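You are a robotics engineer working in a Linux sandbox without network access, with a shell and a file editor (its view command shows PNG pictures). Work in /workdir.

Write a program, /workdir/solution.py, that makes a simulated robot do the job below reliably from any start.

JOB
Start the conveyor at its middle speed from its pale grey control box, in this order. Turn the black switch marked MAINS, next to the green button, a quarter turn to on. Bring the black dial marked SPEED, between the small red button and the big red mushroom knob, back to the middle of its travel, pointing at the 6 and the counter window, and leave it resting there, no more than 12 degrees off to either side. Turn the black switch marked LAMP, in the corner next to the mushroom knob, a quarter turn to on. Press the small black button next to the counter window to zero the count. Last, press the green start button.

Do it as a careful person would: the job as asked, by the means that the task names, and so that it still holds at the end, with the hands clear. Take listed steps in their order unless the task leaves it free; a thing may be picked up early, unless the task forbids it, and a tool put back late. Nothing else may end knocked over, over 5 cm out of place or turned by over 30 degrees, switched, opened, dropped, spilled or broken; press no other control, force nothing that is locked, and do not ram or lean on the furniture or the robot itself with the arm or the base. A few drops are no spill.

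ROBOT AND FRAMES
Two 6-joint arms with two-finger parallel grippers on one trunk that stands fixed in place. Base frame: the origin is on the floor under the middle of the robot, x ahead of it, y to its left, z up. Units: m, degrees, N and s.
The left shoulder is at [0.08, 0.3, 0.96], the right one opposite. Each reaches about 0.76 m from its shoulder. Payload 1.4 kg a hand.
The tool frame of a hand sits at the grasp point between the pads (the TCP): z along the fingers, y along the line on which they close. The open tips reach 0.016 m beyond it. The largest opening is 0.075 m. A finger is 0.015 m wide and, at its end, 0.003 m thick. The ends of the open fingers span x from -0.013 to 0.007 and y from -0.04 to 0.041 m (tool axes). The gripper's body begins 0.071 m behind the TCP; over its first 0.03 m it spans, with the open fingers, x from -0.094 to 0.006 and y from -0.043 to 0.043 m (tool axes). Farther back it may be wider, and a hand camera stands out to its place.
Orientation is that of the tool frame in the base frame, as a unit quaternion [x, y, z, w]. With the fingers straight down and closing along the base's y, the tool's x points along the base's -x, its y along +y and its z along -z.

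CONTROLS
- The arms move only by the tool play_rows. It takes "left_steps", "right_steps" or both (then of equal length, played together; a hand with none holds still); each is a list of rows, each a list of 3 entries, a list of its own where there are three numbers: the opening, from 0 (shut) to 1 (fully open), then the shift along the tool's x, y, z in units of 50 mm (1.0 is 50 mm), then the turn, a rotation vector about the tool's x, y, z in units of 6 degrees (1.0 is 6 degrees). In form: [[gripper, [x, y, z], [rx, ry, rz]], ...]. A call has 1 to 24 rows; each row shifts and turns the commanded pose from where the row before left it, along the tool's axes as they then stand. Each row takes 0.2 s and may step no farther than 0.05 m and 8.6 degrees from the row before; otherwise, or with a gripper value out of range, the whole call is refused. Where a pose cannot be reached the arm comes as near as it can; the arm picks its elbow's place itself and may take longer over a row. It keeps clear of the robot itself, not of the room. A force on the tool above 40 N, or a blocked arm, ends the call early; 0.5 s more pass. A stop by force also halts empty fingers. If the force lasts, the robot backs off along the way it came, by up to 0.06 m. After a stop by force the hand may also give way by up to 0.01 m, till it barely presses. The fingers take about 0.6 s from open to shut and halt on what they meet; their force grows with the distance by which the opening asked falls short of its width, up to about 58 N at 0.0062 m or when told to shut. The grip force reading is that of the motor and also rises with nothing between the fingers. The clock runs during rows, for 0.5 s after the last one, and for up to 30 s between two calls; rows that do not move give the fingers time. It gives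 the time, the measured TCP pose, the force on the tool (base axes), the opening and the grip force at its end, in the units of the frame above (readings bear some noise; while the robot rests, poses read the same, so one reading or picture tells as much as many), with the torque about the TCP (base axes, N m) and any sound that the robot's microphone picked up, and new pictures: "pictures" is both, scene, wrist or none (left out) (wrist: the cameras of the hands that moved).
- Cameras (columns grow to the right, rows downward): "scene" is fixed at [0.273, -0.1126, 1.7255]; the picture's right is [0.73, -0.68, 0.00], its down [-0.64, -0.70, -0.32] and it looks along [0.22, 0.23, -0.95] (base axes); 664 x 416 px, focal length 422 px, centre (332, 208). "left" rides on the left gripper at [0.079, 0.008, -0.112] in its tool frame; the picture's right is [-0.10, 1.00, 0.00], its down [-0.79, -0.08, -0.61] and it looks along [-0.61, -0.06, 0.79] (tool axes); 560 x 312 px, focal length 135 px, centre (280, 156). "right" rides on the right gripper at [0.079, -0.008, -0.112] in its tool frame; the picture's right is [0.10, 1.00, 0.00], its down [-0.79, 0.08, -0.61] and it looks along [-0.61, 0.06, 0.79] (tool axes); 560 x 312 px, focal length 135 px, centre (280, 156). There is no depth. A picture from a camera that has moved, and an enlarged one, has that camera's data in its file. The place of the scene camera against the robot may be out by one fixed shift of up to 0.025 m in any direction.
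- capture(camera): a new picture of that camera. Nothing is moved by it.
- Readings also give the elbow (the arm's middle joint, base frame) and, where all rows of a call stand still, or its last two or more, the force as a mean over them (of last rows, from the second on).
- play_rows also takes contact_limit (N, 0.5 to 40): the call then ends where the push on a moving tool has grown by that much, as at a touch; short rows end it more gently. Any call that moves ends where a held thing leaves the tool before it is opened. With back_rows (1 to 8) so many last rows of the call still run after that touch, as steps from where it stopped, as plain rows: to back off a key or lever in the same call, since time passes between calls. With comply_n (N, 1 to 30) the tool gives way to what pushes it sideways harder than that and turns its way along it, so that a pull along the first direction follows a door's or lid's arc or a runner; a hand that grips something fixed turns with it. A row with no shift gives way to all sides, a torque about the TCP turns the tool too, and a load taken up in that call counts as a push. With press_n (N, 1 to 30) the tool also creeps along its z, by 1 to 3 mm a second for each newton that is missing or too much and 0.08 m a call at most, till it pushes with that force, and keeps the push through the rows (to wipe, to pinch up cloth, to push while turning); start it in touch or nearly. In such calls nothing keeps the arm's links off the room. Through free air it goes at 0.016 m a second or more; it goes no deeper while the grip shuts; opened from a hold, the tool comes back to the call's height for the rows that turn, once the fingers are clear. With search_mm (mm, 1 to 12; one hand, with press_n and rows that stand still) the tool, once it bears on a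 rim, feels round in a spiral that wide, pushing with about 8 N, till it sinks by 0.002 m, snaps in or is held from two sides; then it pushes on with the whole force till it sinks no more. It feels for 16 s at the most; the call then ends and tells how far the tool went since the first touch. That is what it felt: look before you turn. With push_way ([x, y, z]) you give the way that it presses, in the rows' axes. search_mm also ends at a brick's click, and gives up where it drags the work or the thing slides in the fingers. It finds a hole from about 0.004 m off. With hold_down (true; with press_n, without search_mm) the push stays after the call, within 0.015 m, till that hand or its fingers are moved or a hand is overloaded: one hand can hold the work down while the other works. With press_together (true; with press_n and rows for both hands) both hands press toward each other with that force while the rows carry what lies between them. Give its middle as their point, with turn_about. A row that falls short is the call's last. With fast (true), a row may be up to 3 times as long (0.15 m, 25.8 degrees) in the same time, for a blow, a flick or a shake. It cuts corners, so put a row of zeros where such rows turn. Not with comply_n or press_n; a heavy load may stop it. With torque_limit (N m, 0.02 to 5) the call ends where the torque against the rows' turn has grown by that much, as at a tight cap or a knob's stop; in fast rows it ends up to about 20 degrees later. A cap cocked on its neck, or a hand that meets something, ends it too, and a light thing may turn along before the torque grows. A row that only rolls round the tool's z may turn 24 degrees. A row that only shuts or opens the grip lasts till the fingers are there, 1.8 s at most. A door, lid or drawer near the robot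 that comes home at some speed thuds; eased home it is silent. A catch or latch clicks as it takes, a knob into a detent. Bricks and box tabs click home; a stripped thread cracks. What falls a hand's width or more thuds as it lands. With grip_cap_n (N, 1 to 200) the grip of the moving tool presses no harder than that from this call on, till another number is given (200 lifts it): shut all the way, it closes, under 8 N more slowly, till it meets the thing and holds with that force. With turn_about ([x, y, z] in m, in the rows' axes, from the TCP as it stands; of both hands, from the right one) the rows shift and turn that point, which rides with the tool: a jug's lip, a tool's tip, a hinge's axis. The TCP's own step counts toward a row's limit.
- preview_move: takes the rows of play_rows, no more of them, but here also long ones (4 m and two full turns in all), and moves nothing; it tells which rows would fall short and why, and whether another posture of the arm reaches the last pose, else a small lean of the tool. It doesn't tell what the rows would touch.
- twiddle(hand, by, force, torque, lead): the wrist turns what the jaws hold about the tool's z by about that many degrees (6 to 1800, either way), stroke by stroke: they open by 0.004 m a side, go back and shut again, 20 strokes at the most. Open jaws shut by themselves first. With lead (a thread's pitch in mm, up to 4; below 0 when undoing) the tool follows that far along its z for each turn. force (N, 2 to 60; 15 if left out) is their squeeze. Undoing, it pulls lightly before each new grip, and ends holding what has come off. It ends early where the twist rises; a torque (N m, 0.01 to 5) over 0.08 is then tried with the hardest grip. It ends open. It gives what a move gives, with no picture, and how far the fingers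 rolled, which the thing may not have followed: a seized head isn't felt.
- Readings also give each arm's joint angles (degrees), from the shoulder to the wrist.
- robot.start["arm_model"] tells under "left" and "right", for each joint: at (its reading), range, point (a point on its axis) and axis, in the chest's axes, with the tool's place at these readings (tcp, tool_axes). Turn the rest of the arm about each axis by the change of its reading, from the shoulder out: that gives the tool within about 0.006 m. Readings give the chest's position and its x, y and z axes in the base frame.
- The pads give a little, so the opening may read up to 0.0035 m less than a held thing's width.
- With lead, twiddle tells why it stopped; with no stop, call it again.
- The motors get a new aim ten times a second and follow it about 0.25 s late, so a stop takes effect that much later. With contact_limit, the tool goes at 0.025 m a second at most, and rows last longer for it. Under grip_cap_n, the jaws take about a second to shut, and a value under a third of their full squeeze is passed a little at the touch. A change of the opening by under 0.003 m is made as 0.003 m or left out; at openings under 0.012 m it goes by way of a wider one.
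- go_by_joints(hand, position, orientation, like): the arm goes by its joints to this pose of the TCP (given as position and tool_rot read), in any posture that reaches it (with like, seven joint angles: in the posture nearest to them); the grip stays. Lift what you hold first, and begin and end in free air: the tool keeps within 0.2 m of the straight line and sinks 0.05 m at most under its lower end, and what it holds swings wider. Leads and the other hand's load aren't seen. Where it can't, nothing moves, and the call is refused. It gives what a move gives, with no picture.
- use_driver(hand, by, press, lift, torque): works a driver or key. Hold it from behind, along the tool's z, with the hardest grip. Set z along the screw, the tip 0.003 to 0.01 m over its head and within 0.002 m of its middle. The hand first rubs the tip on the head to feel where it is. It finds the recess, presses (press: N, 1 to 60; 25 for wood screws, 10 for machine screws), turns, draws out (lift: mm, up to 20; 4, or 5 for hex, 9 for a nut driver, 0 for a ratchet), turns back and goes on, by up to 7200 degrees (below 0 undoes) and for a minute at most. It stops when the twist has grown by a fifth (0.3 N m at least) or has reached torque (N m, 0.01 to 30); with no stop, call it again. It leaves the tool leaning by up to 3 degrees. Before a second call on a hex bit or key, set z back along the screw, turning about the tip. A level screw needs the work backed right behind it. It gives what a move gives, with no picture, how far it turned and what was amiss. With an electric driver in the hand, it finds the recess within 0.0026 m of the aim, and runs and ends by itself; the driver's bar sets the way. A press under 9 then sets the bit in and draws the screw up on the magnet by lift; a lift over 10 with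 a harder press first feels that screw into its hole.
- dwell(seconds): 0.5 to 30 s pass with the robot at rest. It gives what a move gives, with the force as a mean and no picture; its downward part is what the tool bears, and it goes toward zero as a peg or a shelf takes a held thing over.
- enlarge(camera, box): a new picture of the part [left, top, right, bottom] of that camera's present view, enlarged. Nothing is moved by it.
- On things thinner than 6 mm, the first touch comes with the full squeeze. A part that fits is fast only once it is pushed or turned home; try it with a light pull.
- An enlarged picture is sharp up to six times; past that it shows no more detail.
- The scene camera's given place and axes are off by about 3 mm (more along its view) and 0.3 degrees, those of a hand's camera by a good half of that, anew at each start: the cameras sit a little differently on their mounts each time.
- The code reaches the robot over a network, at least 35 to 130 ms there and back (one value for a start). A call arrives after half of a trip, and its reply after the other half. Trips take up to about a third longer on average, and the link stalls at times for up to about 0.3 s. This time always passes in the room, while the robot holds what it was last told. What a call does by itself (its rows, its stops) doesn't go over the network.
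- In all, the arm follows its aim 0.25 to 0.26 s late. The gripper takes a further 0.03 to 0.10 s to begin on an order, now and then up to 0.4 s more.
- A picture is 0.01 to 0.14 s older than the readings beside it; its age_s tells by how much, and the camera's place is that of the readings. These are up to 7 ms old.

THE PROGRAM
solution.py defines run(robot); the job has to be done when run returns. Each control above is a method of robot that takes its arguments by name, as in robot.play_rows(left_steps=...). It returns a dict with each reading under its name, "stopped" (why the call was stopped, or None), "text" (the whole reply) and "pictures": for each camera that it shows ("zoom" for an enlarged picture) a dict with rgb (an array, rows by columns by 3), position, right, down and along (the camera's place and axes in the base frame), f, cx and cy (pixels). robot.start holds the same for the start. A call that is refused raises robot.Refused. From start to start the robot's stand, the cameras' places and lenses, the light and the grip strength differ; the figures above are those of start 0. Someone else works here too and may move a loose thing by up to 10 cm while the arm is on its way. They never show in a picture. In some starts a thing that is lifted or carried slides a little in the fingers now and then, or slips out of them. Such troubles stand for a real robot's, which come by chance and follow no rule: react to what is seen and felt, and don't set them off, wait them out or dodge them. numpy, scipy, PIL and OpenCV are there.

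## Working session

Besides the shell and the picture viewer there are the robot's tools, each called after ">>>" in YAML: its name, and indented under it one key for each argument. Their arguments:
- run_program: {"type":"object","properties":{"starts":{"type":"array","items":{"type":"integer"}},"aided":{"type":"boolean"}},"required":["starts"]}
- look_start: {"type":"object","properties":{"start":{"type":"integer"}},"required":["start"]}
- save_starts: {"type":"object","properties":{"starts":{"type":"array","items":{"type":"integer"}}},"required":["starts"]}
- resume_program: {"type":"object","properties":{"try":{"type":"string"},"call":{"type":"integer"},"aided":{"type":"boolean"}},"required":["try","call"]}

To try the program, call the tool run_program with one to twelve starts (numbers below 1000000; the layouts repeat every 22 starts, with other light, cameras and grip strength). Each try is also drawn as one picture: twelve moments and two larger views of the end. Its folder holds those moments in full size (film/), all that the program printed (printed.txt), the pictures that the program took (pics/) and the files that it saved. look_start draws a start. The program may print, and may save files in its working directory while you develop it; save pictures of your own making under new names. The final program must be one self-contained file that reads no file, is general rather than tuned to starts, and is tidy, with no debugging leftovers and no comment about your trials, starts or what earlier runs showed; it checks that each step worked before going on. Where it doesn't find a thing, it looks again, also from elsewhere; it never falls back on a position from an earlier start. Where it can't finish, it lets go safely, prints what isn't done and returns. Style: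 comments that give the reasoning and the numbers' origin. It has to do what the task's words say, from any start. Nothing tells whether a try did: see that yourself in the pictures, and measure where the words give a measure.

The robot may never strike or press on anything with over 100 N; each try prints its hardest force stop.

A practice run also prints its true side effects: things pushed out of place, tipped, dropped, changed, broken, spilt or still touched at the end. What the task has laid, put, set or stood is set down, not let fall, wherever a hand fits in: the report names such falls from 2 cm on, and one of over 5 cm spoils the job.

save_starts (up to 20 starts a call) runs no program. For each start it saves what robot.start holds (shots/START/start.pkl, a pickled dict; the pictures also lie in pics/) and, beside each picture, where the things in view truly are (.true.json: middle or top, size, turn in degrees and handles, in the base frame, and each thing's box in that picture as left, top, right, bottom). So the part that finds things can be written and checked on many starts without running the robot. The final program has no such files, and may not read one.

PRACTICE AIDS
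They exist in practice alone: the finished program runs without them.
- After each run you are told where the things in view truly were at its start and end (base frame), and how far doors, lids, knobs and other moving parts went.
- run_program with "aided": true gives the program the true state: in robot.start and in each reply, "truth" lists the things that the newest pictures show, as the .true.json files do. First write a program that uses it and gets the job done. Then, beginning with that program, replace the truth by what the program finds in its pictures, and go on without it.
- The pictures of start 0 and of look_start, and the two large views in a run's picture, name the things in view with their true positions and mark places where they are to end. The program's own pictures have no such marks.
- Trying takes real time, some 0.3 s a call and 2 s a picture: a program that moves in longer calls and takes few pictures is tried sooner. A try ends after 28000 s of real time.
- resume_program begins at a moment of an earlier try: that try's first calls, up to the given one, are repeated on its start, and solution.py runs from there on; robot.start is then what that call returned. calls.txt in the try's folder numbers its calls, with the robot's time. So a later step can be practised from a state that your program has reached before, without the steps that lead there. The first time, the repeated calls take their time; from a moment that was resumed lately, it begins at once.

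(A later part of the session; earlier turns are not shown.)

>>> run_program:
  starts: [1100,2201,3302,44003,55004,66005,77011,188013,299015,410017,522019,733021]

```text
start 1100: the program ran to its end; ended at 121 s after 101 calls; force stops 0; side effects: none; picture: runs/014_start1100/film.png
truly, at the start (base frame, m): mains switch middle [0.612, 0.023, 0.805], turned to 0.0 degrees (shut 0.0, open 90.0); speed dial middle [0.612, 0.185, 0.805], turned to 90.0 degrees (shut -110.0, open 110.0); lamp switch middle [0.546, 0.265, 0.805], turned to 0.0 degrees (shut 0.0, open 90.0); zero button middle [0.549, 0.221, 0.8], slid to -0.0 (shut 0.0, open 0.004); start button middle [0.612, 0.083, 0.8], slid to -0.0 (shut 0.0, open 0.004); emergency stop knob middle [0.613, 0.251, 0.819], slid to 0.0 (shut 0.0, open 0.008); baseless vacuum jug middle [0.628, -0.378, 0.841], turned 150.0 degrees; stop button middle [0.612, 0.131, 0.8], slid to -0.0 (shut 0.0, open 0.004); jug lid middle [0.647, -0.389, 0.729], turned to 0.0 degrees (shut 0.0, open 70.0); based vacuum jug middle [0.671, -0.154, 0.841], turned 165.0 degrees; jug base middle [0.695, -0.16, 0.96], turned 165.0 degrees; jug lid middle [0.692, -0.159, 0.729], turned to 0.0 degrees (shut 0.0, open 70.0)
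truly, at the end (base frame, m): mains switch middle [0.612, 0.023, 0.805], turned to 90.0 degrees (shut 0.0, open 90.0); speed dial middle [0.612, 0.185, 0.805], turned to -0.1 degrees (shut -110.0, open 110.0); lamp switch middle [0.546, 0.265, 0.805], turned to 90.0 degrees (shut 0.0, open 90.0); zero button middle [0.549, 0.221, 0.8], slid to -0.0 (shut 0.0, open 0.004); start button middle [0.612, 0.083, 0.8], slid to -0.0 (shut 0.0, open 0.004); emergency stop knob middle [0.613, 0.251, 0.819], slid to 0.0 (shut 0.0, open 0.008); baseless vacuum jug middle [0.628, -0.378, 0.841], turned 150.0 degrees; stop button middle [0.612, 0.131, 0.8], slid to -0.0 (shut 0.0, open 0.004); jug lid middle [0.647, -0.389, 0.729], turned to 0.0 degrees (shut 0.0, open 70.0); based vacuum jug middle [0.671, -0.154, 0.841], turned 165.0 degrees; jug base middle [0.695, -0.16, 0.96], turned 165.0 degrees; jug lid middle [0.692, -0.159, 0.729], turned to 0.0 degrees (shut 0.0, open 70.0)
truly, parts that move: mains switch turns from 0 (shut) to 90 (open) degrees: 0 at the start, 0 to 90 on the way, 90 at the end; speed dial turns from -110 (shut) to 110 (open) degrees: 90 at the start, -0.1 to 90.4 on the way, -0.1 at the end; lamp switch turns from 0 (shut) to 90 (open) degrees: 0 at the start, 0 to 90 on the way, 90 at the end; zero button slides from 0 (shut) to 4 (open) mm: -0 at the start, -0 to 4 on the way, -0 at the end; start button slides from 0 (shut) to 4 (open) mm: -0 at the start, -0 to 4 on the way, -0 at the end; emergency stop knob slides from 0 (shut) to 8 (open) mm: 0 at the start, 0 to 0 on the way, 0 at the end; stop button slides from 0 (shut) to 4 (open) mm: -0 at the start, -0 to -0 on the way, -0 at the end; jug lid turns from 0 (shut) to 70 (open) degrees: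 0 at the start, 0 to 0 on the way, 0 at the end
MAINS switch: reads 89 degrees
SPEED dial: reads 0 degrees
LAMP switch: reads 90 degrees
ZERO button: pressed
START button: pressed

start 2201: the program ran to its end; ended at 137 s after 125 calls; force stops 0; side effects: none; picture: runs/014_start2201/film.png
truly, at the start (base frame, m): mains switch middle [0.562, -0.027, 0.805], turned to 0.0 degrees (shut 0.0, open 90.0); speed dial middle [0.562, 0.135, 0.805], turned to 90.0 degrees (shut -110.0, open 110.0); lamp switch middle [0.496, 0.215, 0.805], turned to 0.0 degrees (shut 0.0, open 90.0); zero button middle [0.499, 0.171, 0.8], slid to -0.0 (shut 0.0, open 0.004); start button middle [0.562, 0.033, 0.8], slid to -0.0 (shut 0.0, open 0.004); emergency stop knob middle [0.564, 0.201, 0.819], slid to 0.0 (shut 0.0, open 0.008); baseless vacuum jug middle [0.578, -0.428, 0.841], turned 150.0 degrees; based vacuum jug middle [0.621, -0.204, 0.841], turned 165.0 degrees; jug base middle [0.645, -0.21, 0.96], turned 165.0 degrees; jug lid middle [0.597, -0.439, 0.729], turned to 0.0 degrees (shut 0.0, open 70.0); stop button middle [0.562, 0.081, 0.8], slid to -0.0 (shut 0.0, open 0.004); jug lid middle [0.642, -0.209, 0.729], turned to 0.0 degrees (shut 0.0, open 70.0)
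truly, at the end (base frame, m): mains switch middle [0.562, -0.027, 0.805], turned to 90.0 degrees (shut 0.0, open 90.0); speed dial middle [0.562, 0.135, 0.805], turned to 0.3 degrees (shut -110.0, open 110.0); lamp switch middle [0.496, 0.215, 0.805], turned to 90.0 degrees (shut 0.0, open 90.0); zero button middle [0.499, 0.171, 0.8], slid to -0.0 (shut 0.0, open 0.004); start button middle [0.562, 0.033, 0.8], slid to -0.0 (shut 0.0, open 0.004); emergency stop knob middle [0.564, 0.201, 0.819], slid to 0.0 (shut 0.0, open 0.008); baseless vacuum jug middle [0.578, -0.428, 0.841], turned 150.0 degrees; based vacuum jug middle [0.621, -0.204, 0.841], turned 165.0 degrees; jug base middle [0.645, -0.21, 0.96], turned 165.0 degrees; jug lid middle [0.597, -0.439, 0.729], turned to 0.0 degrees (shut 0.0, open 70.0); stop button middle [0.562, 0.081, 0.8], slid to -0.0 (shut 0.0, open 0.004); jug lid middle [0.642, -0.209, 0.729], turned to 0.0 degrees (shut 0.0, open 70.0)
truly, parts that move: mains switch turns from 0 (shut) to 90 (open) degrees: 0 at the start, 0 to 90 on the way, 90 at the end; speed dial turns from -110 (shut) to 110 (open) degrees: 90 at the start, 0.3 to 90 on the way, 0.3 at the end; lamp switch turns from 0 (shut) to 90 (open) degrees: 0 at the start, 0 to 90 on the way, 90 at the end; zero button slides from 0 (shut) to 4 (open) mm: -0 at the start, -0 to 4 on the way, -0 at the end; start button slides from 0 (shut) to 4 (open) mm: -0 at the start, -0 to 4 on the way, -0 at the end; emergency stop knob slides from 0 (shut) to 8 (open) mm: 0 at the start, 0 to 0 on the way, 0 at the end; jug lid turns from 0 (shut) to 70 (open) degrees: 0 at the start, 0 to 0 on the way, 0 at the end; stop button slides from 0 (shut) to 4 (open) mm: -0 at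 the start, -0 to -0 on the way, -0 at the end
MAINS switch: reads 91 degrees
SPEED dial: reads 2 degrees
LAMP switch: reads 90 degrees
ZERO button: pressed
START button: pressed

start 3302: the program ran to its end; ended at 113 s after 102 calls; force stops 0; side effects: none; picture: runs/014_start3302/film.png
truly, at the start (base frame, m): mains switch middle [0.612, -0.027, 0.805], turned to 0.0 degrees (shut 0.0, open 90.0); speed dial middle [0.612, 0.135, 0.805], turned to 90.0 degrees (shut -110.0, open 110.0); lamp switch middle [0.546, 0.215, 0.805], turned to 0.0 degrees (shut 0.0, open 90.0); zero button middle [0.549, 0.171, 0.8], slid to -0.0 (shut 0.0, open 0.004); start button middle [0.612, 0.033, 0.8], slid to -0.0 (shut 0.0, open 0.004); emergency stop knob middle [0.614, 0.201, 0.819], slid to 0.0 (shut 0.0, open 0.008); baseless vacuum jug middle [0.628, -0.428, 0.841], turned 150.0 degrees; based vacuum jug middle [0.671, -0.204, 0.841], turned 165.0 degrees; jug base middle [0.695, -0.21, 0.96], turned 165.0 degrees; stop button middle [0.612, 0.081, 0.8], slid to -0.0 (shut 0.0, open 0.004); jug lid middle [0.647, -0.439, 0.729], turned to 0.0 degrees (shut 0.0, open 70.0); jug lid middle [0.692, -0.209, 0.729], turned to 0.0 degrees (shut 0.0, open 70.0)
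truly, at the end (base frame, m): mains switch middle [0.612, -0.027, 0.805], turned to 90.0 degrees (shut 0.0, open 90.0); speed dial middle [0.612, 0.135, 0.805], turned to 1.4 degrees (shut -110.0, open 110.0); lamp switch middle [0.546, 0.215, 0.805], turned to 90.0 degrees (shut 0.0, open 90.0); zero button middle [0.549, 0.171, 0.8], slid to -0.0 (shut 0.0, open 0.004); start button middle [0.612, 0.033, 0.8], slid to -0.0 (shut 0.0, open 0.004); emergency stop knob middle [0.614, 0.201, 0.819], slid to 0.0 (shut 0.0, open 0.008); baseless vacuum jug middle [0.628, -0.428, 0.841], turned 150.0 degrees; based vacuum jug middle [0.671, -0.204, 0.841], turned 165.0 degrees; jug base middle [0.695, -0.21, 0.96], turned 165.0 degrees; stop button middle [0.612, 0.081, 0.8], slid to -0.0 (shut 0.0, open 0.004); jug lid middle [0.647, -0.439, 0.729], turned to 0.0 degrees (shut 0.0, open 70.0); jug lid middle [0.692, -0.209, 0.729], turned to 0.0 degrees (shut 0.0, open 70.0)
truly, parts that move: mains switch turns from 0 (shut) to 90 (open) degrees: 0 at the start, 0 to 90 on the way, 90 at the end; speed dial turns from -110 (shut) to 110 (open) degrees: 90 at the start, 1.4 to 91 on the way, 1.4 at the end; lamp switch turns from 0 (shut) to 90 (open) degrees: 0 at the start, 0 to 90 on the way, 90 at the end; zero button slides from 0 (shut) to 4 (open) mm: -0 at the start, -0 to 4 on the way, -0 at the end; start button slides from 0 (shut) to 4 (open) mm: -0 at the start, -0 to 4 on the way, -0 at the end; emergency stop knob slides from 0 (shut) to 8 (open) mm: 0 at the start, 0 to 0 on the way, 0 at the end; stop button slides from 0 (shut) to 4 (open) mm: -0 at the start, -0 to -0 on the way, -0 at the end; jug lid turns from 0 (shut) to 70 (open) degrees: 0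 at the start, 0 to 0 on the way, 0 at the end
MAINS switch: reads 91 degrees
SPEED dial: reads 1 degrees
LAMP switch: reads 89 degrees
ZERO button: pressed
START button: pressed

start 44003: the program ran to its end; ended at 117 s after 105 calls; force stops 0; side effects: none; picture: runs/014_start44003/film.png
truly, at the start (base frame, m): mains switch middle [0.612, 0.023, 0.805], turned to 0.0 degrees (shut 0.0, open 90.0); speed dial middle [0.612, 0.185, 0.805], turned to 90.0 degrees (shut -110.0, open 110.0); lamp switch middle [0.546, 0.265, 0.805], turned to 0.0 degrees (shut 0.0, open 90.0); zero button middle [0.549, 0.221, 0.8], slid to -0.0 (shut 0.0, open 0.004); start button middle [0.612, 0.083, 0.8], slid to -0.0 (shut 0.0, open 0.004); emergency stop knob middle [0.613, 0.251, 0.819], slid to 0.0 (shut 0.0, open 0.008); baseless vacuum jug middle [0.628, -0.378, 0.841], turned 150.0 degrees; stop button middle [0.612, 0.131, 0.8], slid to -0.0 (shut 0.0, open 0.004); jug lid middle [0.647, -0.389, 0.729], turned to 0.0 degrees (shut 0.0, open 70.0); based vacuum jug middle [0.671, -0.154, 0.841], turned 165.0 degrees; jug base middle [0.695, -0.16, 0.96], turned 165.0 degrees; jug lid middle [0.692, -0.159, 0.729], turned to 0.0 degrees (shut 0.0, open 70.0)
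truly, at the end (base frame, m): mains switch middle [0.612, 0.023, 0.805], turned to 90.0 degrees (shut 0.0, open 90.0); speed dial middle [0.612, 0.185, 0.805], turned to -0.5 degrees (shut -110.0, open 110.0); lamp switch middle [0.546, 0.265, 0.805], turned to 89.8 degrees (shut 0.0, open 90.0); zero button middle [0.549, 0.221, 0.8], slid to -0.0 (shut 0.0, open 0.004); start button middle [0.612, 0.083, 0.8], slid to -0.0 (shut 0.0, open 0.004); emergency stop knob middle [0.613, 0.251, 0.819], slid to 0.0 (shut 0.0, open 0.008); baseless vacuum jug middle [0.628, -0.378, 0.841], turned 150.0 degrees; stop button middle [0.612, 0.131, 0.8], slid to -0.0 (shut 0.0, open 0.004); jug lid middle [0.647, -0.389, 0.729], turned to 0.0 degrees (shut 0.0, open 70.0); based vacuum jug middle [0.671, -0.154, 0.841], turned 165.0 degrees; jug base middle [0.695, -0.16, 0.96], turned 165.0 degrees; jug lid middle [0.692, -0.159, 0.729], turned to 0.0 degrees (shut 0.0, open 70.0)
truly, parts that move: mains switch turns from 0 (shut) to 90 (open) degrees: 0 at the start, 0 to 90 on the way, 90 at the end; speed dial turns from -110 (shut) to 110 (open) degrees: 90 at the start, -0.5 to 90.2 on the way, -0.5 at the end; lamp switch turns from 0 (shut) to 90 (open) degrees: 0 at the start, 0 to 90 on the way, 89.8 at the end; zero button slides from 0 (shut) to 4 (open) mm: -0 at the start, -0 to 4 on the way, -0 at the end; start button slides from 0 (shut) to 4 (open) mm: -0 at the start, -0 to 4 on the way, -0 at the end; emergency stop knob slides from 0 (shut) to 8 (open) mm: 0 at the start, 0 to 0 on the way, 0 at the end; stop button slides from 0 (shut) to 4 (open) mm: -0 at the start, -0 to -0 on the way, -0 at the end; jug lid turns from 0 (shut) to 70 (open) degrees: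 0 at the start, 0 to 0 on the way, 0 at the end
MAINS switch: reads 91 degrees
SPEED dial: reads 0 degrees
LAMP switch: reads 89 degrees
ZERO button: pressed
START button: pressed

start 55004: the program ran to its end; ended at 117 s after 101 calls; force stops 0; side effects: none; picture: runs/014_start55004/film.png
truly, at the start (base frame, m): mains switch middle [0.562, -0.027, 0.805], turned to 0.0 degrees (shut 0.0, open 90.0); speed dial middle [0.562, 0.135, 0.805], turned to 90.0 degrees (shut -110.0, open 110.0); lamp switch middle [0.496, 0.215, 0.805], turned to 0.0 degrees (shut 0.0, open 90.0); zero button middle [0.499, 0.171, 0.8], slid to -0.0 (shut 0.0, open 0.004); start button middle [0.562, 0.033, 0.8], slid to -0.0 (shut 0.0, open 0.004); emergency stop knob middle [0.564, 0.201, 0.819], slid to 0.0 (shut 0.0, open 0.008); baseless vacuum jug middle [0.578, -0.428, 0.841], turned 150.0 degrees; based vacuum jug middle [0.621, -0.204, 0.841], turned 165.0 degrees; jug base middle [0.645, -0.21, 0.96], turned 165.0 degrees; stop button middle [0.562, 0.081, 0.8], slid to -0.0 (shut 0.0, open 0.004); jug lid middle [0.597, -0.439, 0.729], turned to 0.0 degrees (shut 0.0, open 70.0); jug lid middle [0.642, -0.209, 0.729], turned to 0.0 degrees (shut 0.0, open 70.0)
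truly, at the end (base frame, m): mains switch middle [0.562, -0.027, 0.805], turned to 90.0 degrees (shut 0.0, open 90.0); speed dial middle [0.562, 0.135, 0.805], turned to 0.3 degrees (shut -110.0, open 110.0); lamp switch middle [0.496, 0.215, 0.805], turned to 90.0 degrees (shut 0.0, open 90.0); zero button middle [0.499, 0.171, 0.8], slid to -0.0 (shut 0.0, open 0.004); start button middle [0.562, 0.033, 0.8], slid to -0.0 (shut 0.0, open 0.004); emergency stop knob middle [0.564, 0.201, 0.819], slid to 0.0 (shut 0.0, open 0.008); baseless vacuum jug middle [0.578, -0.428, 0.841], turned 150.0 degrees; based vacuum jug middle [0.621, -0.204, 0.841], turned 165.0 degrees; jug base middle [0.645, -0.21, 0.96], turned 165.0 degrees; stop button middle [0.562, 0.081, 0.8], slid to -0.0 (shut 0.0, open 0.004); jug lid middle [0.597, -0.439, 0.729], turned to 0.0 degrees (shut 0.0, open 70.0); jug lid middle [0.642, -0.209, 0.729], turned to 0.0 degrees (shut 0.0, open 70.0)
truly, parts that move: mains switch turns from 0 (shut) to 90 (open) degrees: 0 at the start, 0 to 90 on the way, 90 at the end; speed dial turns from -110 (shut) to 110 (open) degrees: 90 at the start, 0.3 to 90.5 on the way, 0.3 at the end; lamp switch turns from 0 (shut) to 90 (open) degrees: 0 at the start, 0 to 90 on the way, 90 at the end; zero button slides from 0 (shut) to 4 (open) mm: -0 at the start, -0 to 4 on the way, -0 at the end; start button slides from 0 (shut) to 4 (open) mm: -0 at the start, -0 to 4 on the way, -0 at the end; emergency stop knob slides from 0 (shut) to 8 (open) mm: 0 at the start, 0 to 0 on the way, 0 at the end; stop button slides from 0 (shut) to 4 (open) mm: -0 at the start, -0 to -0 on the way, -0 at the end; jug lid turns from 0 (shut) to 70 (open) degrees: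 0 at the start, 0 to 0 on the way, 0 at the end
MAINS switch: reads 91 degrees
SPEED dial: reads 0 degrees
LAMP switch: reads 89 degrees
ZERO button: pressed
START button: pressed

start 66005: the program ran to its end; ended at 114 s after 103 calls; force stops 0; side effects: none; picture: runs/014_start66005/film.png
truly, at the start (base frame, m): mains switch middle [0.612, -0.027, 0.805], turned to 0.0 degrees (shut 0.0, open 90.0); speed dial middle [0.612, 0.135, 0.805], turned to 90.0 degrees (shut -110.0, open 110.0); lamp switch middle [0.546, 0.215, 0.805], turned to 0.0 degrees (shut 0.0, open 90.0); zero button middle [0.549, 0.171, 0.8], slid to -0.0 (shut 0.0, open 0.004); start button middle [0.612, 0.033, 0.8], slid to -0.0 (shut 0.0, open 0.004); emergency stop knob middle [0.614, 0.201, 0.819], slid to 0.0 (shut 0.0, open 0.008); baseless vacuum jug middle [0.628, -0.428, 0.841], turned 150.0 degrees; based vacuum jug middle [0.671, -0.204, 0.841], turned 165.0 degrees; stop button middle [0.612, 0.081, 0.8], slid to -0.0 (shut 0.0, open 0.004); jug base middle [0.695, -0.21, 0.96], turned 165.0 degrees; jug lid middle [0.647, -0.439, 0.729], turned to 0.0 degrees (shut 0.0, open 70.0); jug lid middle [0.692, -0.209, 0.729], turned to 0.0 degrees (shut 0.0, open 70.0)
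truly, at the end (base frame, m): mains switch middle [0.612, -0.027, 0.805], turned to 90.0 degrees (shut 0.0, open 90.0); speed dial middle [0.612, 0.135, 0.805], turned to 0.9 degrees (shut -110.0, open 110.0); lamp switch middle [0.546, 0.215, 0.805], turned to 90.0 degrees (shut 0.0, open 90.0); zero button middle [0.549, 0.171, 0.8], slid to -0.0 (shut 0.0, open 0.004); start button middle [0.612, 0.033, 0.8], slid to -0.0 (shut 0.0, open 0.004); emergency stop knob middle [0.614, 0.201, 0.819], slid to 0.0 (shut 0.0, open 0.008); baseless vacuum jug middle [0.628, -0.428, 0.841], turned 150.0 degrees; based vacuum jug middle [0.671, -0.204, 0.841], turned 165.0 degrees; jug base middle [0.695, -0.21, 0.96], turned 165.0 degrees; stop button middle [0.612, 0.081, 0.8], slid to -0.0 (shut 0.0, open 0.004); jug lid middle [0.647, -0.439, 0.729], turned to 0.0 degrees (shut 0.0, open 70.0); jug lid middle [0.692, -0.209, 0.729], turned to 0.0 degrees (shut 0.0, open 70.0)
truly, parts that move: mains switch turns from 0 (shut) to 90 (open) degrees: 0 at the start, 0 to 90 on the way, 90 at the end; speed dial turns from -110 (shut) to 110 (open) degrees: 90 at the start, 0.6 to 90.1 on the way, 0.9 at the end; lamp switch turns from 0 (shut) to 90 (open) degrees: 0 at the start, 0 to 90 on the way, 90 at the end; zero button slides from 0 (shut) to 4 (open) mm: -0 at the start, -0 to 4 on the way, -0 at the end; start button slides from 0 (shut) to 4 (open) mm: -0 at the start, -0 to 4 on the way, -0 at the end; emergency stop knob slides from 0 (shut) to 8 (open) mm: 0 at the start, 0 to 0 on the way, 0 at the end; stop button slides from 0 (shut) to 4 (open) mm: -0 at the start, -0 to -0 on the way, -0 at the end; jug lid turns from 0 (shut) to 70 (open) degrees: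 0 at the start, 0 to 0 on the way, 0 at the end
MAINS switch: reads 90 degrees
SPEED dial: reads 2 degrees
LAMP switch: reads 90 degrees
ZERO button: pressed
START button: pressed

start 77011: the program ran to its end; ended at 126 s after 107 calls; force stops 0; side effects: none; picture: runs/014_start77011/film.png
truly, at the start (base frame, m): mains switch middle [0.612, -0.027, 0.805], turned to 0.0 degrees (shut 0.0, open 90.0); speed dial middle [0.612, 0.135, 0.805], turned to 90.0 degrees (shut -110.0, open 110.0); lamp switch middle [0.546, 0.215, 0.805], turned to 0.0 degrees (shut 0.0, open 90.0); zero button middle [0.549, 0.171, 0.8], slid to -0.0 (shut 0.0, open 0.004); start button middle [0.612, 0.033, 0.8], slid to -0.0 (shut 0.0, open 0.004); emergency stop knob middle [0.614, 0.201, 0.819], slid to 0.0 (shut 0.0, open 0.008); baseless vacuum jug middle [0.628, -0.428, 0.841], turned 150.0 degrees; based vacuum jug middle [0.671, -0.204, 0.841], turned 165.0 degrees; stop button middle [0.612, 0.081, 0.8], slid to -0.0 (shut 0.0, open 0.004); jug base middle [0.695, -0.21, 0.96], turned 165.0 degrees; jug lid middle [0.647, -0.439, 0.729], turned to 0.0 degrees (shut 0.0, open 70.0); jug lid middle [0.692, -0.209, 0.729], turned to 0.0 degrees (shut 0.0, open 70.0)
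truly, at the end (base frame, m): mains switch middle [0.612, -0.027, 0.805], turned to 89.9 degrees (shut 0.0, open 90.0); speed dial middle [0.612, 0.135, 0.805], turned to 0.3 degrees (shut -110.0, open 110.0); lamp switch middle [0.546, 0.215, 0.805], turned to 90.0 degrees (shut 0.0, open 90.0); zero button middle [0.549, 0.171, 0.8], slid to -0.0 (shut 0.0, open 0.004); start button middle [0.612, 0.033, 0.8], slid to -0.0 (shut 0.0, open 0.004); emergency stop knob middle [0.614, 0.201, 0.819], slid to 0.0 (shut 0.0, open 0.008); baseless vacuum jug middle [0.628, -0.428, 0.841], turned 150.0 degrees; based vacuum jug middle [0.671, -0.204, 0.841], turned 165.0 degrees; stop button middle [0.612, 0.081, 0.8], slid to -0.0 (shut 0.0, open 0.004); jug base middle [0.695, -0.21, 0.96], turned 165.0 degrees; jug lid middle [0.647, -0.439, 0.729], turned to 0.0 degrees (shut 0.0, open 70.0); jug lid middle [0.692, -0.209, 0.729], turned to 0.0 degrees (shut 0.0, open 70.0)
truly, parts that move: mains switch turns from 0 (shut) to 90 (open) degrees: 0 at the start, 0 to 90 on the way, 89.9 at the end; speed dial turns from -110 (shut) to 110 (open) degrees: 90 at the start, 0.3 to 91.6 on the way, 0.3 at the end; lamp switch turns from 0 (shut) to 90 (open) degrees: 0 at the start, 0 to 90 on the way, 90 at the end; zero button slides from 0 (shut) to 4 (open) mm: -0 at the start, -0 to 4 on the way, -0 at the end; start button slides from 0 (shut) to 4 (open) mm: -0 at the start, -0 to 4 on the way, -0 at the end; emergency stop knob slides from 0 (shut) to 8 (open) mm: 0 at the start, 0 to 0 on the way, 0 at the end; stop button slides from 0 (shut) to 4 (open) mm: -0 at the start, -0 to -0 on the way, -0 at the end; jug lid turns from 0 (shut) to 70 (open) degrees: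 0 at the start, 0 to 0 on the way, 0 at the end
MAINS switch: reads 91 degrees
SPEED dial: reads 1 degrees
LAMP switch: reads 89 degrees
ZERO button: pressed
START button: pressed

start 188013: the program ran to its end; ended at 123 s after 110 calls; force stops 0; side effects: none; picture: runs/014_start188013/film.png
truly, at the start (base frame, m): mains switch middle [0.562, -0.027, 0.805], turned to 0.0 degrees (shut 0.0, open 90.0); speed dial middle [0.562, 0.135, 0.805], turned to 90.0 degrees (shut -110.0, open 110.0); lamp switch middle [0.496, 0.215, 0.805], turned to 0.0 degrees (shut 0.0, open 90.0); zero button middle [0.499, 0.171, 0.8], slid to -0.0 (shut 0.0, open 0.004); start button middle [0.562, 0.033, 0.8], slid to -0.0 (shut 0.0, open 0.004); emergency stop knob middle [0.564, 0.201, 0.819], slid to 0.0 (shut 0.0, open 0.008); baseless vacuum jug middle [0.578, -0.428, 0.841], turned 150.0 degrees; based vacuum jug middle [0.621, -0.204, 0.841], turned 165.0 degrees; jug base middle [0.645, -0.21, 0.96], turned 165.0 degrees; jug lid middle [0.597, -0.439, 0.729], turned to 0.0 degrees (shut 0.0, open 70.0); stop button middle [0.562, 0.081, 0.8], slid to -0.0 (shut 0.0, open 0.004); jug lid middle [0.642, -0.209, 0.729], turned to 0.0 degrees (shut 0.0, open 70.0)
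truly, at the end (base frame, m): mains switch middle [0.562, -0.027, 0.805], turned to 90.0 degrees (shut 0.0, open 90.0); speed dial middle [0.562, 0.135, 0.805], turned to -0.2 degrees (shut -110.0, open 110.0); lamp switch middle [0.496, 0.215, 0.805], turned to 90.0 degrees (shut 0.0, open 90.0); zero button middle [0.499, 0.171, 0.8], slid to -0.0 (shut 0.0, open 0.004); start button middle [0.562, 0.033, 0.8], slid to -0.0 (shut 0.0, open 0.004); emergency stop knob middle [0.564, 0.201, 0.819], slid to 0.0 (shut 0.0, open 0.008); baseless vacuum jug middle [0.578, -0.428, 0.841], turned 150.0 degrees; based vacuum jug middle [0.621, -0.204, 0.841], turned 165.0 degrees; jug base middle [0.645, -0.21, 0.96], turned 165.0 degrees; jug lid middle [0.597, -0.439, 0.729], turned to 0.0 degrees (shut 0.0, open 70.0); stop button middle [0.562, 0.081, 0.8], slid to -0.0 (shut 0.0, open 0.004); jug lid middle [0.642, -0.209, 0.729], turned to 0.0 degrees (shut 0.0, open 70.0)
truly, parts that move: mains switch turns from 0 (shut) to 90 (open) degrees: 0 at the start, 0 to 90 on the way, 90 at the end; speed dial turns from -110 (shut) to 110 (open) degrees: 90 at the start, -0.2 to 90 on the way, -0.2 at the end; lamp switch turns from 0 (shut) to 90 (open) degrees: 0 at the start, 0 to 90 on the way, 90 at the end; zero button slides from 0 (shut) to 4 (open) mm: -0 at the start, -0 to 4 on the way, -0 at the end; start button slides from 0 (shut) to 4 (open) mm: -0 at the start, -0 to 4 on the way, -0 at the end; emergency stop knob slides from 0 (shut) to 8 (open) mm: 0 at the start, 0 to 0 on the way, 0 at the end; jug lid turns from 0 (shut) to 70 (open) degrees: 0 at the start, 0 to 0 on the way, 0 at the end; stop button slides from 0 (shut) to 4 (open) mm: -0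 at the start, -0 to -0 on the way, -0 at the end
MAINS switch: reads 90 degrees
SPEED dial: reads 0 degrees
LAMP switch: reads 90 degrees
ZERO button: pressed
START button: pressed

start 299015: the program ran to its end; ended at 118 s after 100 calls; force stops 0; side effects: none; picture: runs/014_start299015/film.png
truly, at the start (base frame, m): mains switch middle [0.612, -0.027, 0.805], turned to 0.0 degrees (shut 0.0, open 90.0); speed dial middle [0.612, 0.135, 0.805], turned to 90.0 degrees (shut -110.0, open 110.0); lamp switch middle [0.546, 0.215, 0.805], turned to 0.0 degrees (shut 0.0, open 90.0); zero button middle [0.549, 0.171, 0.8], slid to -0.0 (shut 0.0, open 0.004); start button middle [0.612, 0.033, 0.8], slid to -0.0 (shut 0.0, open 0.004); emergency stop knob middle [0.614, 0.201, 0.819], slid to 0.0 (shut 0.0, open 0.008); baseless vacuum jug middle [0.628, -0.428, 0.841], turned 150.0 degrees; based vacuum jug middle [0.671, -0.204, 0.841], turned 165.0 degrees; stop button middle [0.612, 0.081, 0.8], slid to -0.0 (shut 0.0, open 0.004); jug base middle [0.695, -0.21, 0.96], turned 165.0 degrees; jug lid middle [0.647, -0.439, 0.729], turned to 0.0 degrees (shut 0.0, open 70.0); jug lid middle [0.692, -0.209, 0.729], turned to 0.0 degrees (shut 0.0, open 70.0)
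truly, at the end (base frame, m): mains switch middle [0.612, -0.027, 0.805], turned to 90.0 degrees (shut 0.0, open 90.0); speed dial middle [0.612, 0.135, 0.805], turned to 0.9 degrees (shut -110.0, open 110.0); lamp switch middle [0.546, 0.215, 0.805], turned to 89.8 degrees (shut 0.0, open 90.0); zero button middle [0.549, 0.171, 0.8], slid to -0.0 (shut 0.0, open 0.004); start button middle [0.612, 0.033, 0.8], slid to -0.0 (shut 0.0, open 0.004); emergency stop knob middle [0.614, 0.201, 0.819], slid to 0.0 (shut 0.0, open 0.008); baseless vacuum jug middle [0.628, -0.428, 0.841], turned 150.0 degrees; based vacuum jug middle [0.671, -0.204, 0.841], turned 165.0 degrees; stop button middle [0.612, 0.081, 0.8], slid to -0.0 (shut 0.0, open 0.004); jug base middle [0.695, -0.21, 0.96], turned 165.0 degrees; jug lid middle [0.647, -0.439, 0.729], turned to 0.0 degrees (shut 0.0, open 70.0); jug lid middle [0.692, -0.209, 0.729], turned to 0.0 degrees (shut 0.0, open 70.0)
truly, parts that move: mains switch turns from 0 (shut) to 90 (open) degrees: 0 at the start, 0 to 90 on the way, 90 at the end; speed dial turns from -110 (shut) to 110 (open) degrees: 90 at the start, 0.9 to 90 on the way, 0.9 at the end; lamp switch turns from 0 (shut) to 90 (open) degrees: 0 at the start, 0 to 90 on the way, 89.8 at the end; zero button slides from 0 (shut) to 4 (open) mm: -0 at the start, -0 to 4 on the way, -0 at the end; start button slides from 0 (shut) to 4 (open) mm: -0 at the start, -0 to 4 on the way, -0 at the end; emergency stop knob slides from 0 (shut) to 8 (open) mm: 0 at the start, 0 to 0 on the way, 0 at the end; stop button slides from 0 (shut) to 4 (open) mm: -0 at the start, -0 to -0 on the way, -0 at the end; jug lid turns from 0 (shut) to 70 (open) degrees: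 0 at the start, 0 to 0 on the way, 0 at the end
MAINS switch: reads 90 degrees
SPEED dial: reads 0 degrees
LAMP switch: reads 89 degrees
ZERO button: pressed
START button: pressed

start 410017: the program ran to its end; ended at 122 s after 100 calls; force stops 0; side effects: none; picture: runs/014_start410017/film.png
truly, at the start (base frame, m): mains switch middle [0.612, 0.023, 0.805], turned to 0.0 degrees (shut 0.0, open 90.0); speed dial middle [0.612, 0.185, 0.805], turned to 90.0 degrees (shut -110.0, open 110.0); lamp switch middle [0.546, 0.265, 0.805], turned to 0.0 degrees (shut 0.0, open 90.0); zero button middle [0.549, 0.221, 0.8], slid to -0.0 (shut 0.0, open 0.004); start button middle [0.612, 0.083, 0.8], slid to -0.0 (shut 0.0, open 0.004); emergency stop knob middle [0.613, 0.251, 0.819], slid to 0.0 (shut 0.0, open 0.008); baseless vacuum jug middle [0.628, -0.378, 0.841], turned 150.0 degrees; stop button middle [0.612, 0.131, 0.8], slid to -0.0 (shut 0.0, open 0.004); jug lid middle [0.647, -0.389, 0.729], turned to 0.0 degrees (shut 0.0, open 70.0); based vacuum jug middle [0.671, -0.154, 0.841], turned 165.0 degrees; jug base middle [0.695, -0.16, 0.96], turned 165.0 degrees; jug lid middle [0.692, -0.159, 0.729], turned to 0.0 degrees (shut 0.0, open 70.0)
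truly, at the end (base frame, m): mains switch middle [0.612, 0.023, 0.805], turned to 90.0 degrees (shut 0.0, open 90.0); speed dial middle [0.612, 0.185, 0.805], turned to -0.3 degrees (shut -110.0, open 110.0); lamp switch middle [0.546, 0.265, 0.805], turned to 90.0 degrees (shut 0.0, open 90.0); zero button middle [0.549, 0.221, 0.8], slid to -0.0 (shut 0.0, open 0.004); start button middle [0.612, 0.083, 0.8], slid to -0.0 (shut 0.0, open 0.004); emergency stop knob middle [0.613, 0.251, 0.819], slid to 0.0 (shut 0.0, open 0.008); baseless vacuum jug middle [0.628, -0.378, 0.841], turned 150.0 degrees; stop button middle [0.612, 0.131, 0.8], slid to -0.0 (shut 0.0, open 0.004); jug lid middle [0.647, -0.389, 0.729], turned to 0.0 degrees (shut 0.0, open 70.0); based vacuum jug middle [0.671, -0.154, 0.841], turned 165.0 degrees; jug base middle [0.695, -0.16, 0.96], turned 165.0 degrees; jug lid middle [0.692, -0.159, 0.729], turned to 0.0 degrees (shut 0.0, open 70.0)
truly, parts that move: mains switch turns from 0 (shut) to 90 (open) degrees: 0 at the start, 0 to 90 on the way, 90 at the end; speed dial turns from -110 (shut) to 110 (open) degrees: 90 at the start, -0.3 to 90.5 on the way, -0.3 at the end; lamp switch turns from 0 (shut) to 90 (open) degrees: 0 at the start, 0 to 90 on the way, 90 at the end; zero button slides from 0 (shut) to 4 (open) mm: -0 at the start, -0 to 4 on the way, -0 at the end; start button slides from 0 (shut) to 4 (open) mm: -0 at the start, -0 to 4 on the way, -0 at the end; emergency stop knob slides from 0 (shut) to 8 (open) mm: 0 at the start, 0 to 0 on the way, 0 at the end; stop button slides from 0 (shut) to 4 (open) mm: -0 at the start, -0 to -0 on the way, -0 at the end; jug lid turns from 0 (shut) to 70 (open) degrees: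 0 at the start, 0 to 0 on the way, 0 at the end
MAINS switch: reads 91 degrees
SPEED dial: reads 0 degrees
LAMP switch: reads 89 degrees
ZERO button: pressed
START button: pressed

start 522019: the program ran to its end; ended at 113 s after 103 calls; force stops 0; side effects: none; picture: runs/014_start522019/film.png
truly, at the start (base frame, m): mains switch middle [0.612, 0.023, 0.805], turned to 0.0 degrees (shut 0.0, open 90.0); speed dial middle [0.612, 0.185, 0.805], turned to 90.0 degrees (shut -110.0, open 110.0); lamp switch middle [0.546, 0.265, 0.805], turned to 0.0 degrees (shut 0.0, open 90.0); zero button middle [0.549, 0.221, 0.8], slid to -0.0 (shut 0.0, open 0.004); start button middle [0.612, 0.083, 0.8], slid to -0.0 (shut 0.0, open 0.004); emergency stop knob middle [0.613, 0.251, 0.819], slid to 0.0 (shut 0.0, open 0.008); baseless vacuum jug middle [0.628, -0.378, 0.841], turned 150.0 degrees; stop button middle [0.612, 0.131, 0.8], slid to -0.0 (shut 0.0, open 0.004); jug lid middle [0.647, -0.389, 0.729], turned to 0.0 degrees (shut 0.0, open 70.0); based vacuum jug middle [0.671, -0.154, 0.841], turned 165.0 degrees; jug base middle [0.695, -0.16, 0.96], turned 165.0 degrees; jug lid middle [0.692, -0.159, 0.729], turned to 0.0 degrees (shut 0.0, open 70.0)
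truly, at the end (base frame, m): mains switch middle [0.612, 0.023, 0.805], turned to 90.0 degrees (shut 0.0, open 90.0); speed dial middle [0.612, 0.185, 0.805], turned to 0.3 degrees (shut -110.0, open 110.0); lamp switch middle [0.546, 0.265, 0.805], turned to 89.9 degrees (shut 0.0, open 90.0); zero button middle [0.549, 0.221, 0.8], slid to -0.0 (shut 0.0, open 0.004); start button middle [0.612, 0.083, 0.8], slid to -0.0 (shut 0.0, open 0.004); emergency stop knob middle [0.613, 0.251, 0.819], slid to 0.0 (shut 0.0, open 0.008); baseless vacuum jug middle [0.628, -0.378, 0.841], turned 150.0 degrees; stop button middle [0.612, 0.131, 0.8], slid to -0.0 (shut 0.0, open 0.004); jug lid middle [0.647, -0.389, 0.729], turned to 0.0 degrees (shut 0.0, open 70.0); based vacuum jug middle [0.671, -0.154, 0.841], turned 165.0 degrees; jug base middle [0.695, -0.16, 0.96], turned 165.0 degrees; jug lid middle [0.692, -0.159, 0.729], turned to 0.0 degrees (shut 0.0, open 70.0)
truly, parts that move: mains switch turns from 0 (shut) to 90 (open) degrees: 0 at the start, 0 to 90 on the way, 90 at the end; speed dial turns from -110 (shut) to 110 (open) degrees: 90 at the start, -0.3 to 90 on the way, 0.3 at the end; lamp switch turns from 0 (shut) to 90 (open) degrees: 0 at the start, 0 to 90 on the way, 89.9 at the end; zero button slides from 0 (shut) to 4 (open) mm: -0 at the start, -0 to 4 on the way, -0 at the end; start button slides from 0 (shut) to 4 (open) mm: -0 at the start, -0 to 4 on the way, -0 at the end; emergency stop knob slides from 0 (shut) to 8 (open) mm: 0 at the start, 0 to 0 on the way, 0 at the end; stop button slides from 0 (shut) to 4 (open) mm: -0 at the start, -0 to -0 on the way, -0 at the end; jug lid turns from 0 (shut) to 70 (open) degrees: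 0 at the start, 0 to 0 on the way, 0 at the end
MAINS switch: reads 89 degrees
SPEED dial: reads 0 degrees
LAMP switch: reads 90 degrees
ZERO button: pressed
START button: pressed

start 733021: the program ran to its end; ended at 117 s after 104 calls; force stops 0; side effects: none; picture: runs/014_start733021/film.png
truly, at the start (base frame, m): mains switch middle [0.612, 0.023, 0.805], turned to 0.0 degrees (shut 0.0, open 90.0); speed dial middle [0.612, 0.185, 0.805], turned to 90.0 degrees (shut -110.0, open 110.0); lamp switch middle [0.546, 0.265, 0.805], turned to 0.0 degrees (shut 0.0, open 90.0); zero button middle [0.549, 0.221, 0.8], slid to -0.0 (shut 0.0, open 0.004); start button middle [0.612, 0.083, 0.8], slid to -0.0 (shut 0.0, open 0.004); emergency stop knob middle [0.613, 0.251, 0.819], slid to 0.0 (shut 0.0, open 0.008); baseless vacuum jug middle [0.628, -0.378, 0.841], turned 150.0 degrees; stop button middle [0.612, 0.131, 0.8], slid to -0.0 (shut 0.0, open 0.004); jug lid middle [0.647, -0.389, 0.729], turned to 0.0 degrees (shut 0.0, open 70.0); based vacuum jug middle [0.671, -0.154, 0.841], turned 165.0 degrees; jug base middle [0.695, -0.16, 0.96], turned 165.0 degrees; jug lid middle [0.692, -0.159, 0.729], turned to 0.0 degrees (shut 0.0, open 70.0)
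truly, at the end (base frame, m): mains switch middle [0.612, 0.023, 0.805], turned to 90.0 degrees (shut 0.0, open 90.0); speed dial middle [0.612, 0.185, 0.805], turned to -0.8 degrees (shut -110.0, open 110.0); lamp switch middle [0.546, 0.265, 0.805], turned to 90.0 degrees (shut 0.0, open 90.0); zero button middle [0.549, 0.221, 0.8], slid to -0.0 (shut 0.0, open 0.004); start button middle [0.612, 0.083, 0.8], slid to -0.0 (shut 0.0, open 0.004); emergency stop knob middle [0.613, 0.251, 0.819], slid to 0.0 (shut 0.0, open 0.008); baseless vacuum jug middle [0.628, -0.378, 0.841], turned 150.0 degrees; stop button middle [0.612, 0.131, 0.8], slid to -0.0 (shut 0.0, open 0.004); jug lid middle [0.647, -0.389, 0.729], turned to 0.0 degrees (shut 0.0, open 70.0); based vacuum jug middle [0.671, -0.154, 0.841], turned 165.0 degrees; jug base middle [0.695, -0.16, 0.96], turned 165.0 degrees; jug lid middle [0.692, -0.159, 0.729], turned to 0.0 degrees (shut 0.0, open 70.0)
truly, parts that move: mains switch turns from 0 (shut) to 90 (open) degrees: 0 at the start, 0 to 90 on the way, 90 at the end; speed dial turns from -110 (shut) to 110 (open) degrees: 90 at the start, -0.8 to 90.6 on the way, -0.8 at the end; lamp switch turns from 0 (shut) to 90 (open) degrees: 0 at the start, 0 to 90 on the way, 90 at the end; zero button slides from 0 (shut) to 4 (open) mm: -0 at the start, -0 to 4 on the way, -0 at the end; start button slides from 0 (shut) to 4 (open) mm: -0 at the start, -0 to 4 on the way, -0 at the end; emergency stop knob slides from 0 (shut) to 8 (open) mm: 0 at the start, 0 to 0 on the way, 0 at the end; stop button slides from 0 (shut) to 4 (open) mm: -0 at the start, -0 to -0 on the way, -0 at the end; jug lid turns from 0 (shut) to 70 (open) degrees: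 0 at the start, 0 to 0 on the way, 0 at the end
MAINS switch: reads 90 degrees
SPEED dial: reads -2 degrees
LAMP switch: reads 90 degrees
ZERO button: pressed
START button: pressed
```

```bash
cd /workdir && cmp dev/main.py solution.py && echo same && wc -l solution.py && ls runs | tail -15 && cat runs/014_start2201/printed.txt && cut -c1-170 runs/014_start2201/calls.txt
```

```text
same
788 solution.py
013_start20
013_start32
013_start4
014_start1100
014_start188013
014_start2201
014_start299015
014_start3302
014_start410017
014_start44003
014_start522019
014_start55004
014_start66005
014_start733021
014_start77011
MAINS switch: reads 91 degrees
SPEED dial: reads 2 degrees
LAMP switch: reads 90 degrees
ZERO button: pressed
START button: pressed
1 0.1 s enlarge
2 3.4 s play_rows
3 4.5 s play_rows
4 4.6 s enlarge
5 10.3 s play_rows
6 10.4 s enlarge
7 10.4 s enlarge
8 12.6 s play_rows
9 12.6 s enlarge
10 12.7 s enlarge
11 13.5 s play_rows
12 16.3 s play_rows
13 17.3 s play_rows
14 17.3 s enlarge
15 18.4 s play_rows
16 18.4 s enlarge
17 19.2 s play_rows
18 19.3 s enlarge
19 20.8 s play_rows
20 20.8 s enlarge
21 21.6 s play_rows
22 21.7 s enlarge
23 23.3 s play_rows
24 24.7 s play_rows
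25 26.7 s play_rows
26 31.6 s play_rows
27 31.6 s enlarge
28 31.8 s enlarge
29 36.8 s play_rows
30 37.7 s play_rows
31 37.8 s enlarge
32 39.1 s play_rows
33 39.1 s enlarge
34 40.0 s play_rows
35 40.0 s enlarge
36 41.5 s play_rows
37 41.5 s enlarge
38 42.4 s play_rows
39 42.4 s enlarge
40 44.7 s play_rows
41 44.7 s enlarge
42 51.0 s play_rows
43 52.3 s play_rows
44 54.3 s play_rows
45 55.3 s play_rows
46 55.3 s enlarge
47 55.5 s enlarge
48 58.1 s play_rows
49 58.1 s enlarge
50 58.2 s enlarge
51 60.9 s play_rows
52 62.0 s play_rows
53 62.0 s enlarge
54 63.3 s play_rows
55 63.3 s enlarge
56 65.0 s play_rows
57 65.0 s enlarge
58 67.2 s play_rows
59 67.3 s enlarge
60 72.5 s play_rows
61 72.5 s enlarge
62 73.4 s play_rows
63 74.7 s play_rows
64 76.7 s play_rows
65 77.5 s play_rows
66 77.5 s enlarge
67 77.7 s enlarge
68 80.7 s play_rows
69 80.7 s enlarge
70 80.9 s enlarge
71 83.5 s play_rows
72 84.5 s play_rows
73 84.5 s enlarge
74 85.6 s play_rows
75 85.6 s enlarge
76 87.1 s play_rows
77 87.1 s enlarge
78 88.0 s play_rows
79 88.0 s enlarge
80 90.8 s play_rows
81 90.8 s enlarge
82 96.2 s play_rows
83 97.6 s play_rows
84 99.6 s play_rows
85 100.5 s play_rows
86 100.6 s enlarge
87 100.7 s enlarge
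88 105.0 s play_rows
89 106.0 s play_rows
90 106.1 s enlarge
91 107.4 s play_rows
92 107.4 s enlarge
93 108.5 s play_rows
94 108.6 s enlarge
95 109.5 s play_rows
96 110.3 s play_rows
97 111.0 s play_rows
98 111.8 s play_rows
99 112.6 s play_rows
100 113.3 s play_rows
101 114.1 s play_rows
102 114.8 s play_rows
103 114.9 s enlarge
104 117.5 s play_rows
105 119.7 s play_rows
106 120.7 s play_rows
107 120.7 s enlarge
108 122.0 s play_rows
109 122.0 s enlarge
110 122.9 s play_rows
111 122.9 s enlarge
112 124.2 s play_rows
113 124.2 s enlarge
114 125.1 s play_rows
115 125.8 s play_rows
116 126.6 s play_rows
117 127.4 s play_rows
118 128.1 s play_rows
119 128.9 s play_rows
120 129.7 s play_rows
121 130.4 s play_rows
122 130.4 s enlarge
123 133.2 s play_rows
124 133.2 s enlarge
125 137.2 s play_rows
```

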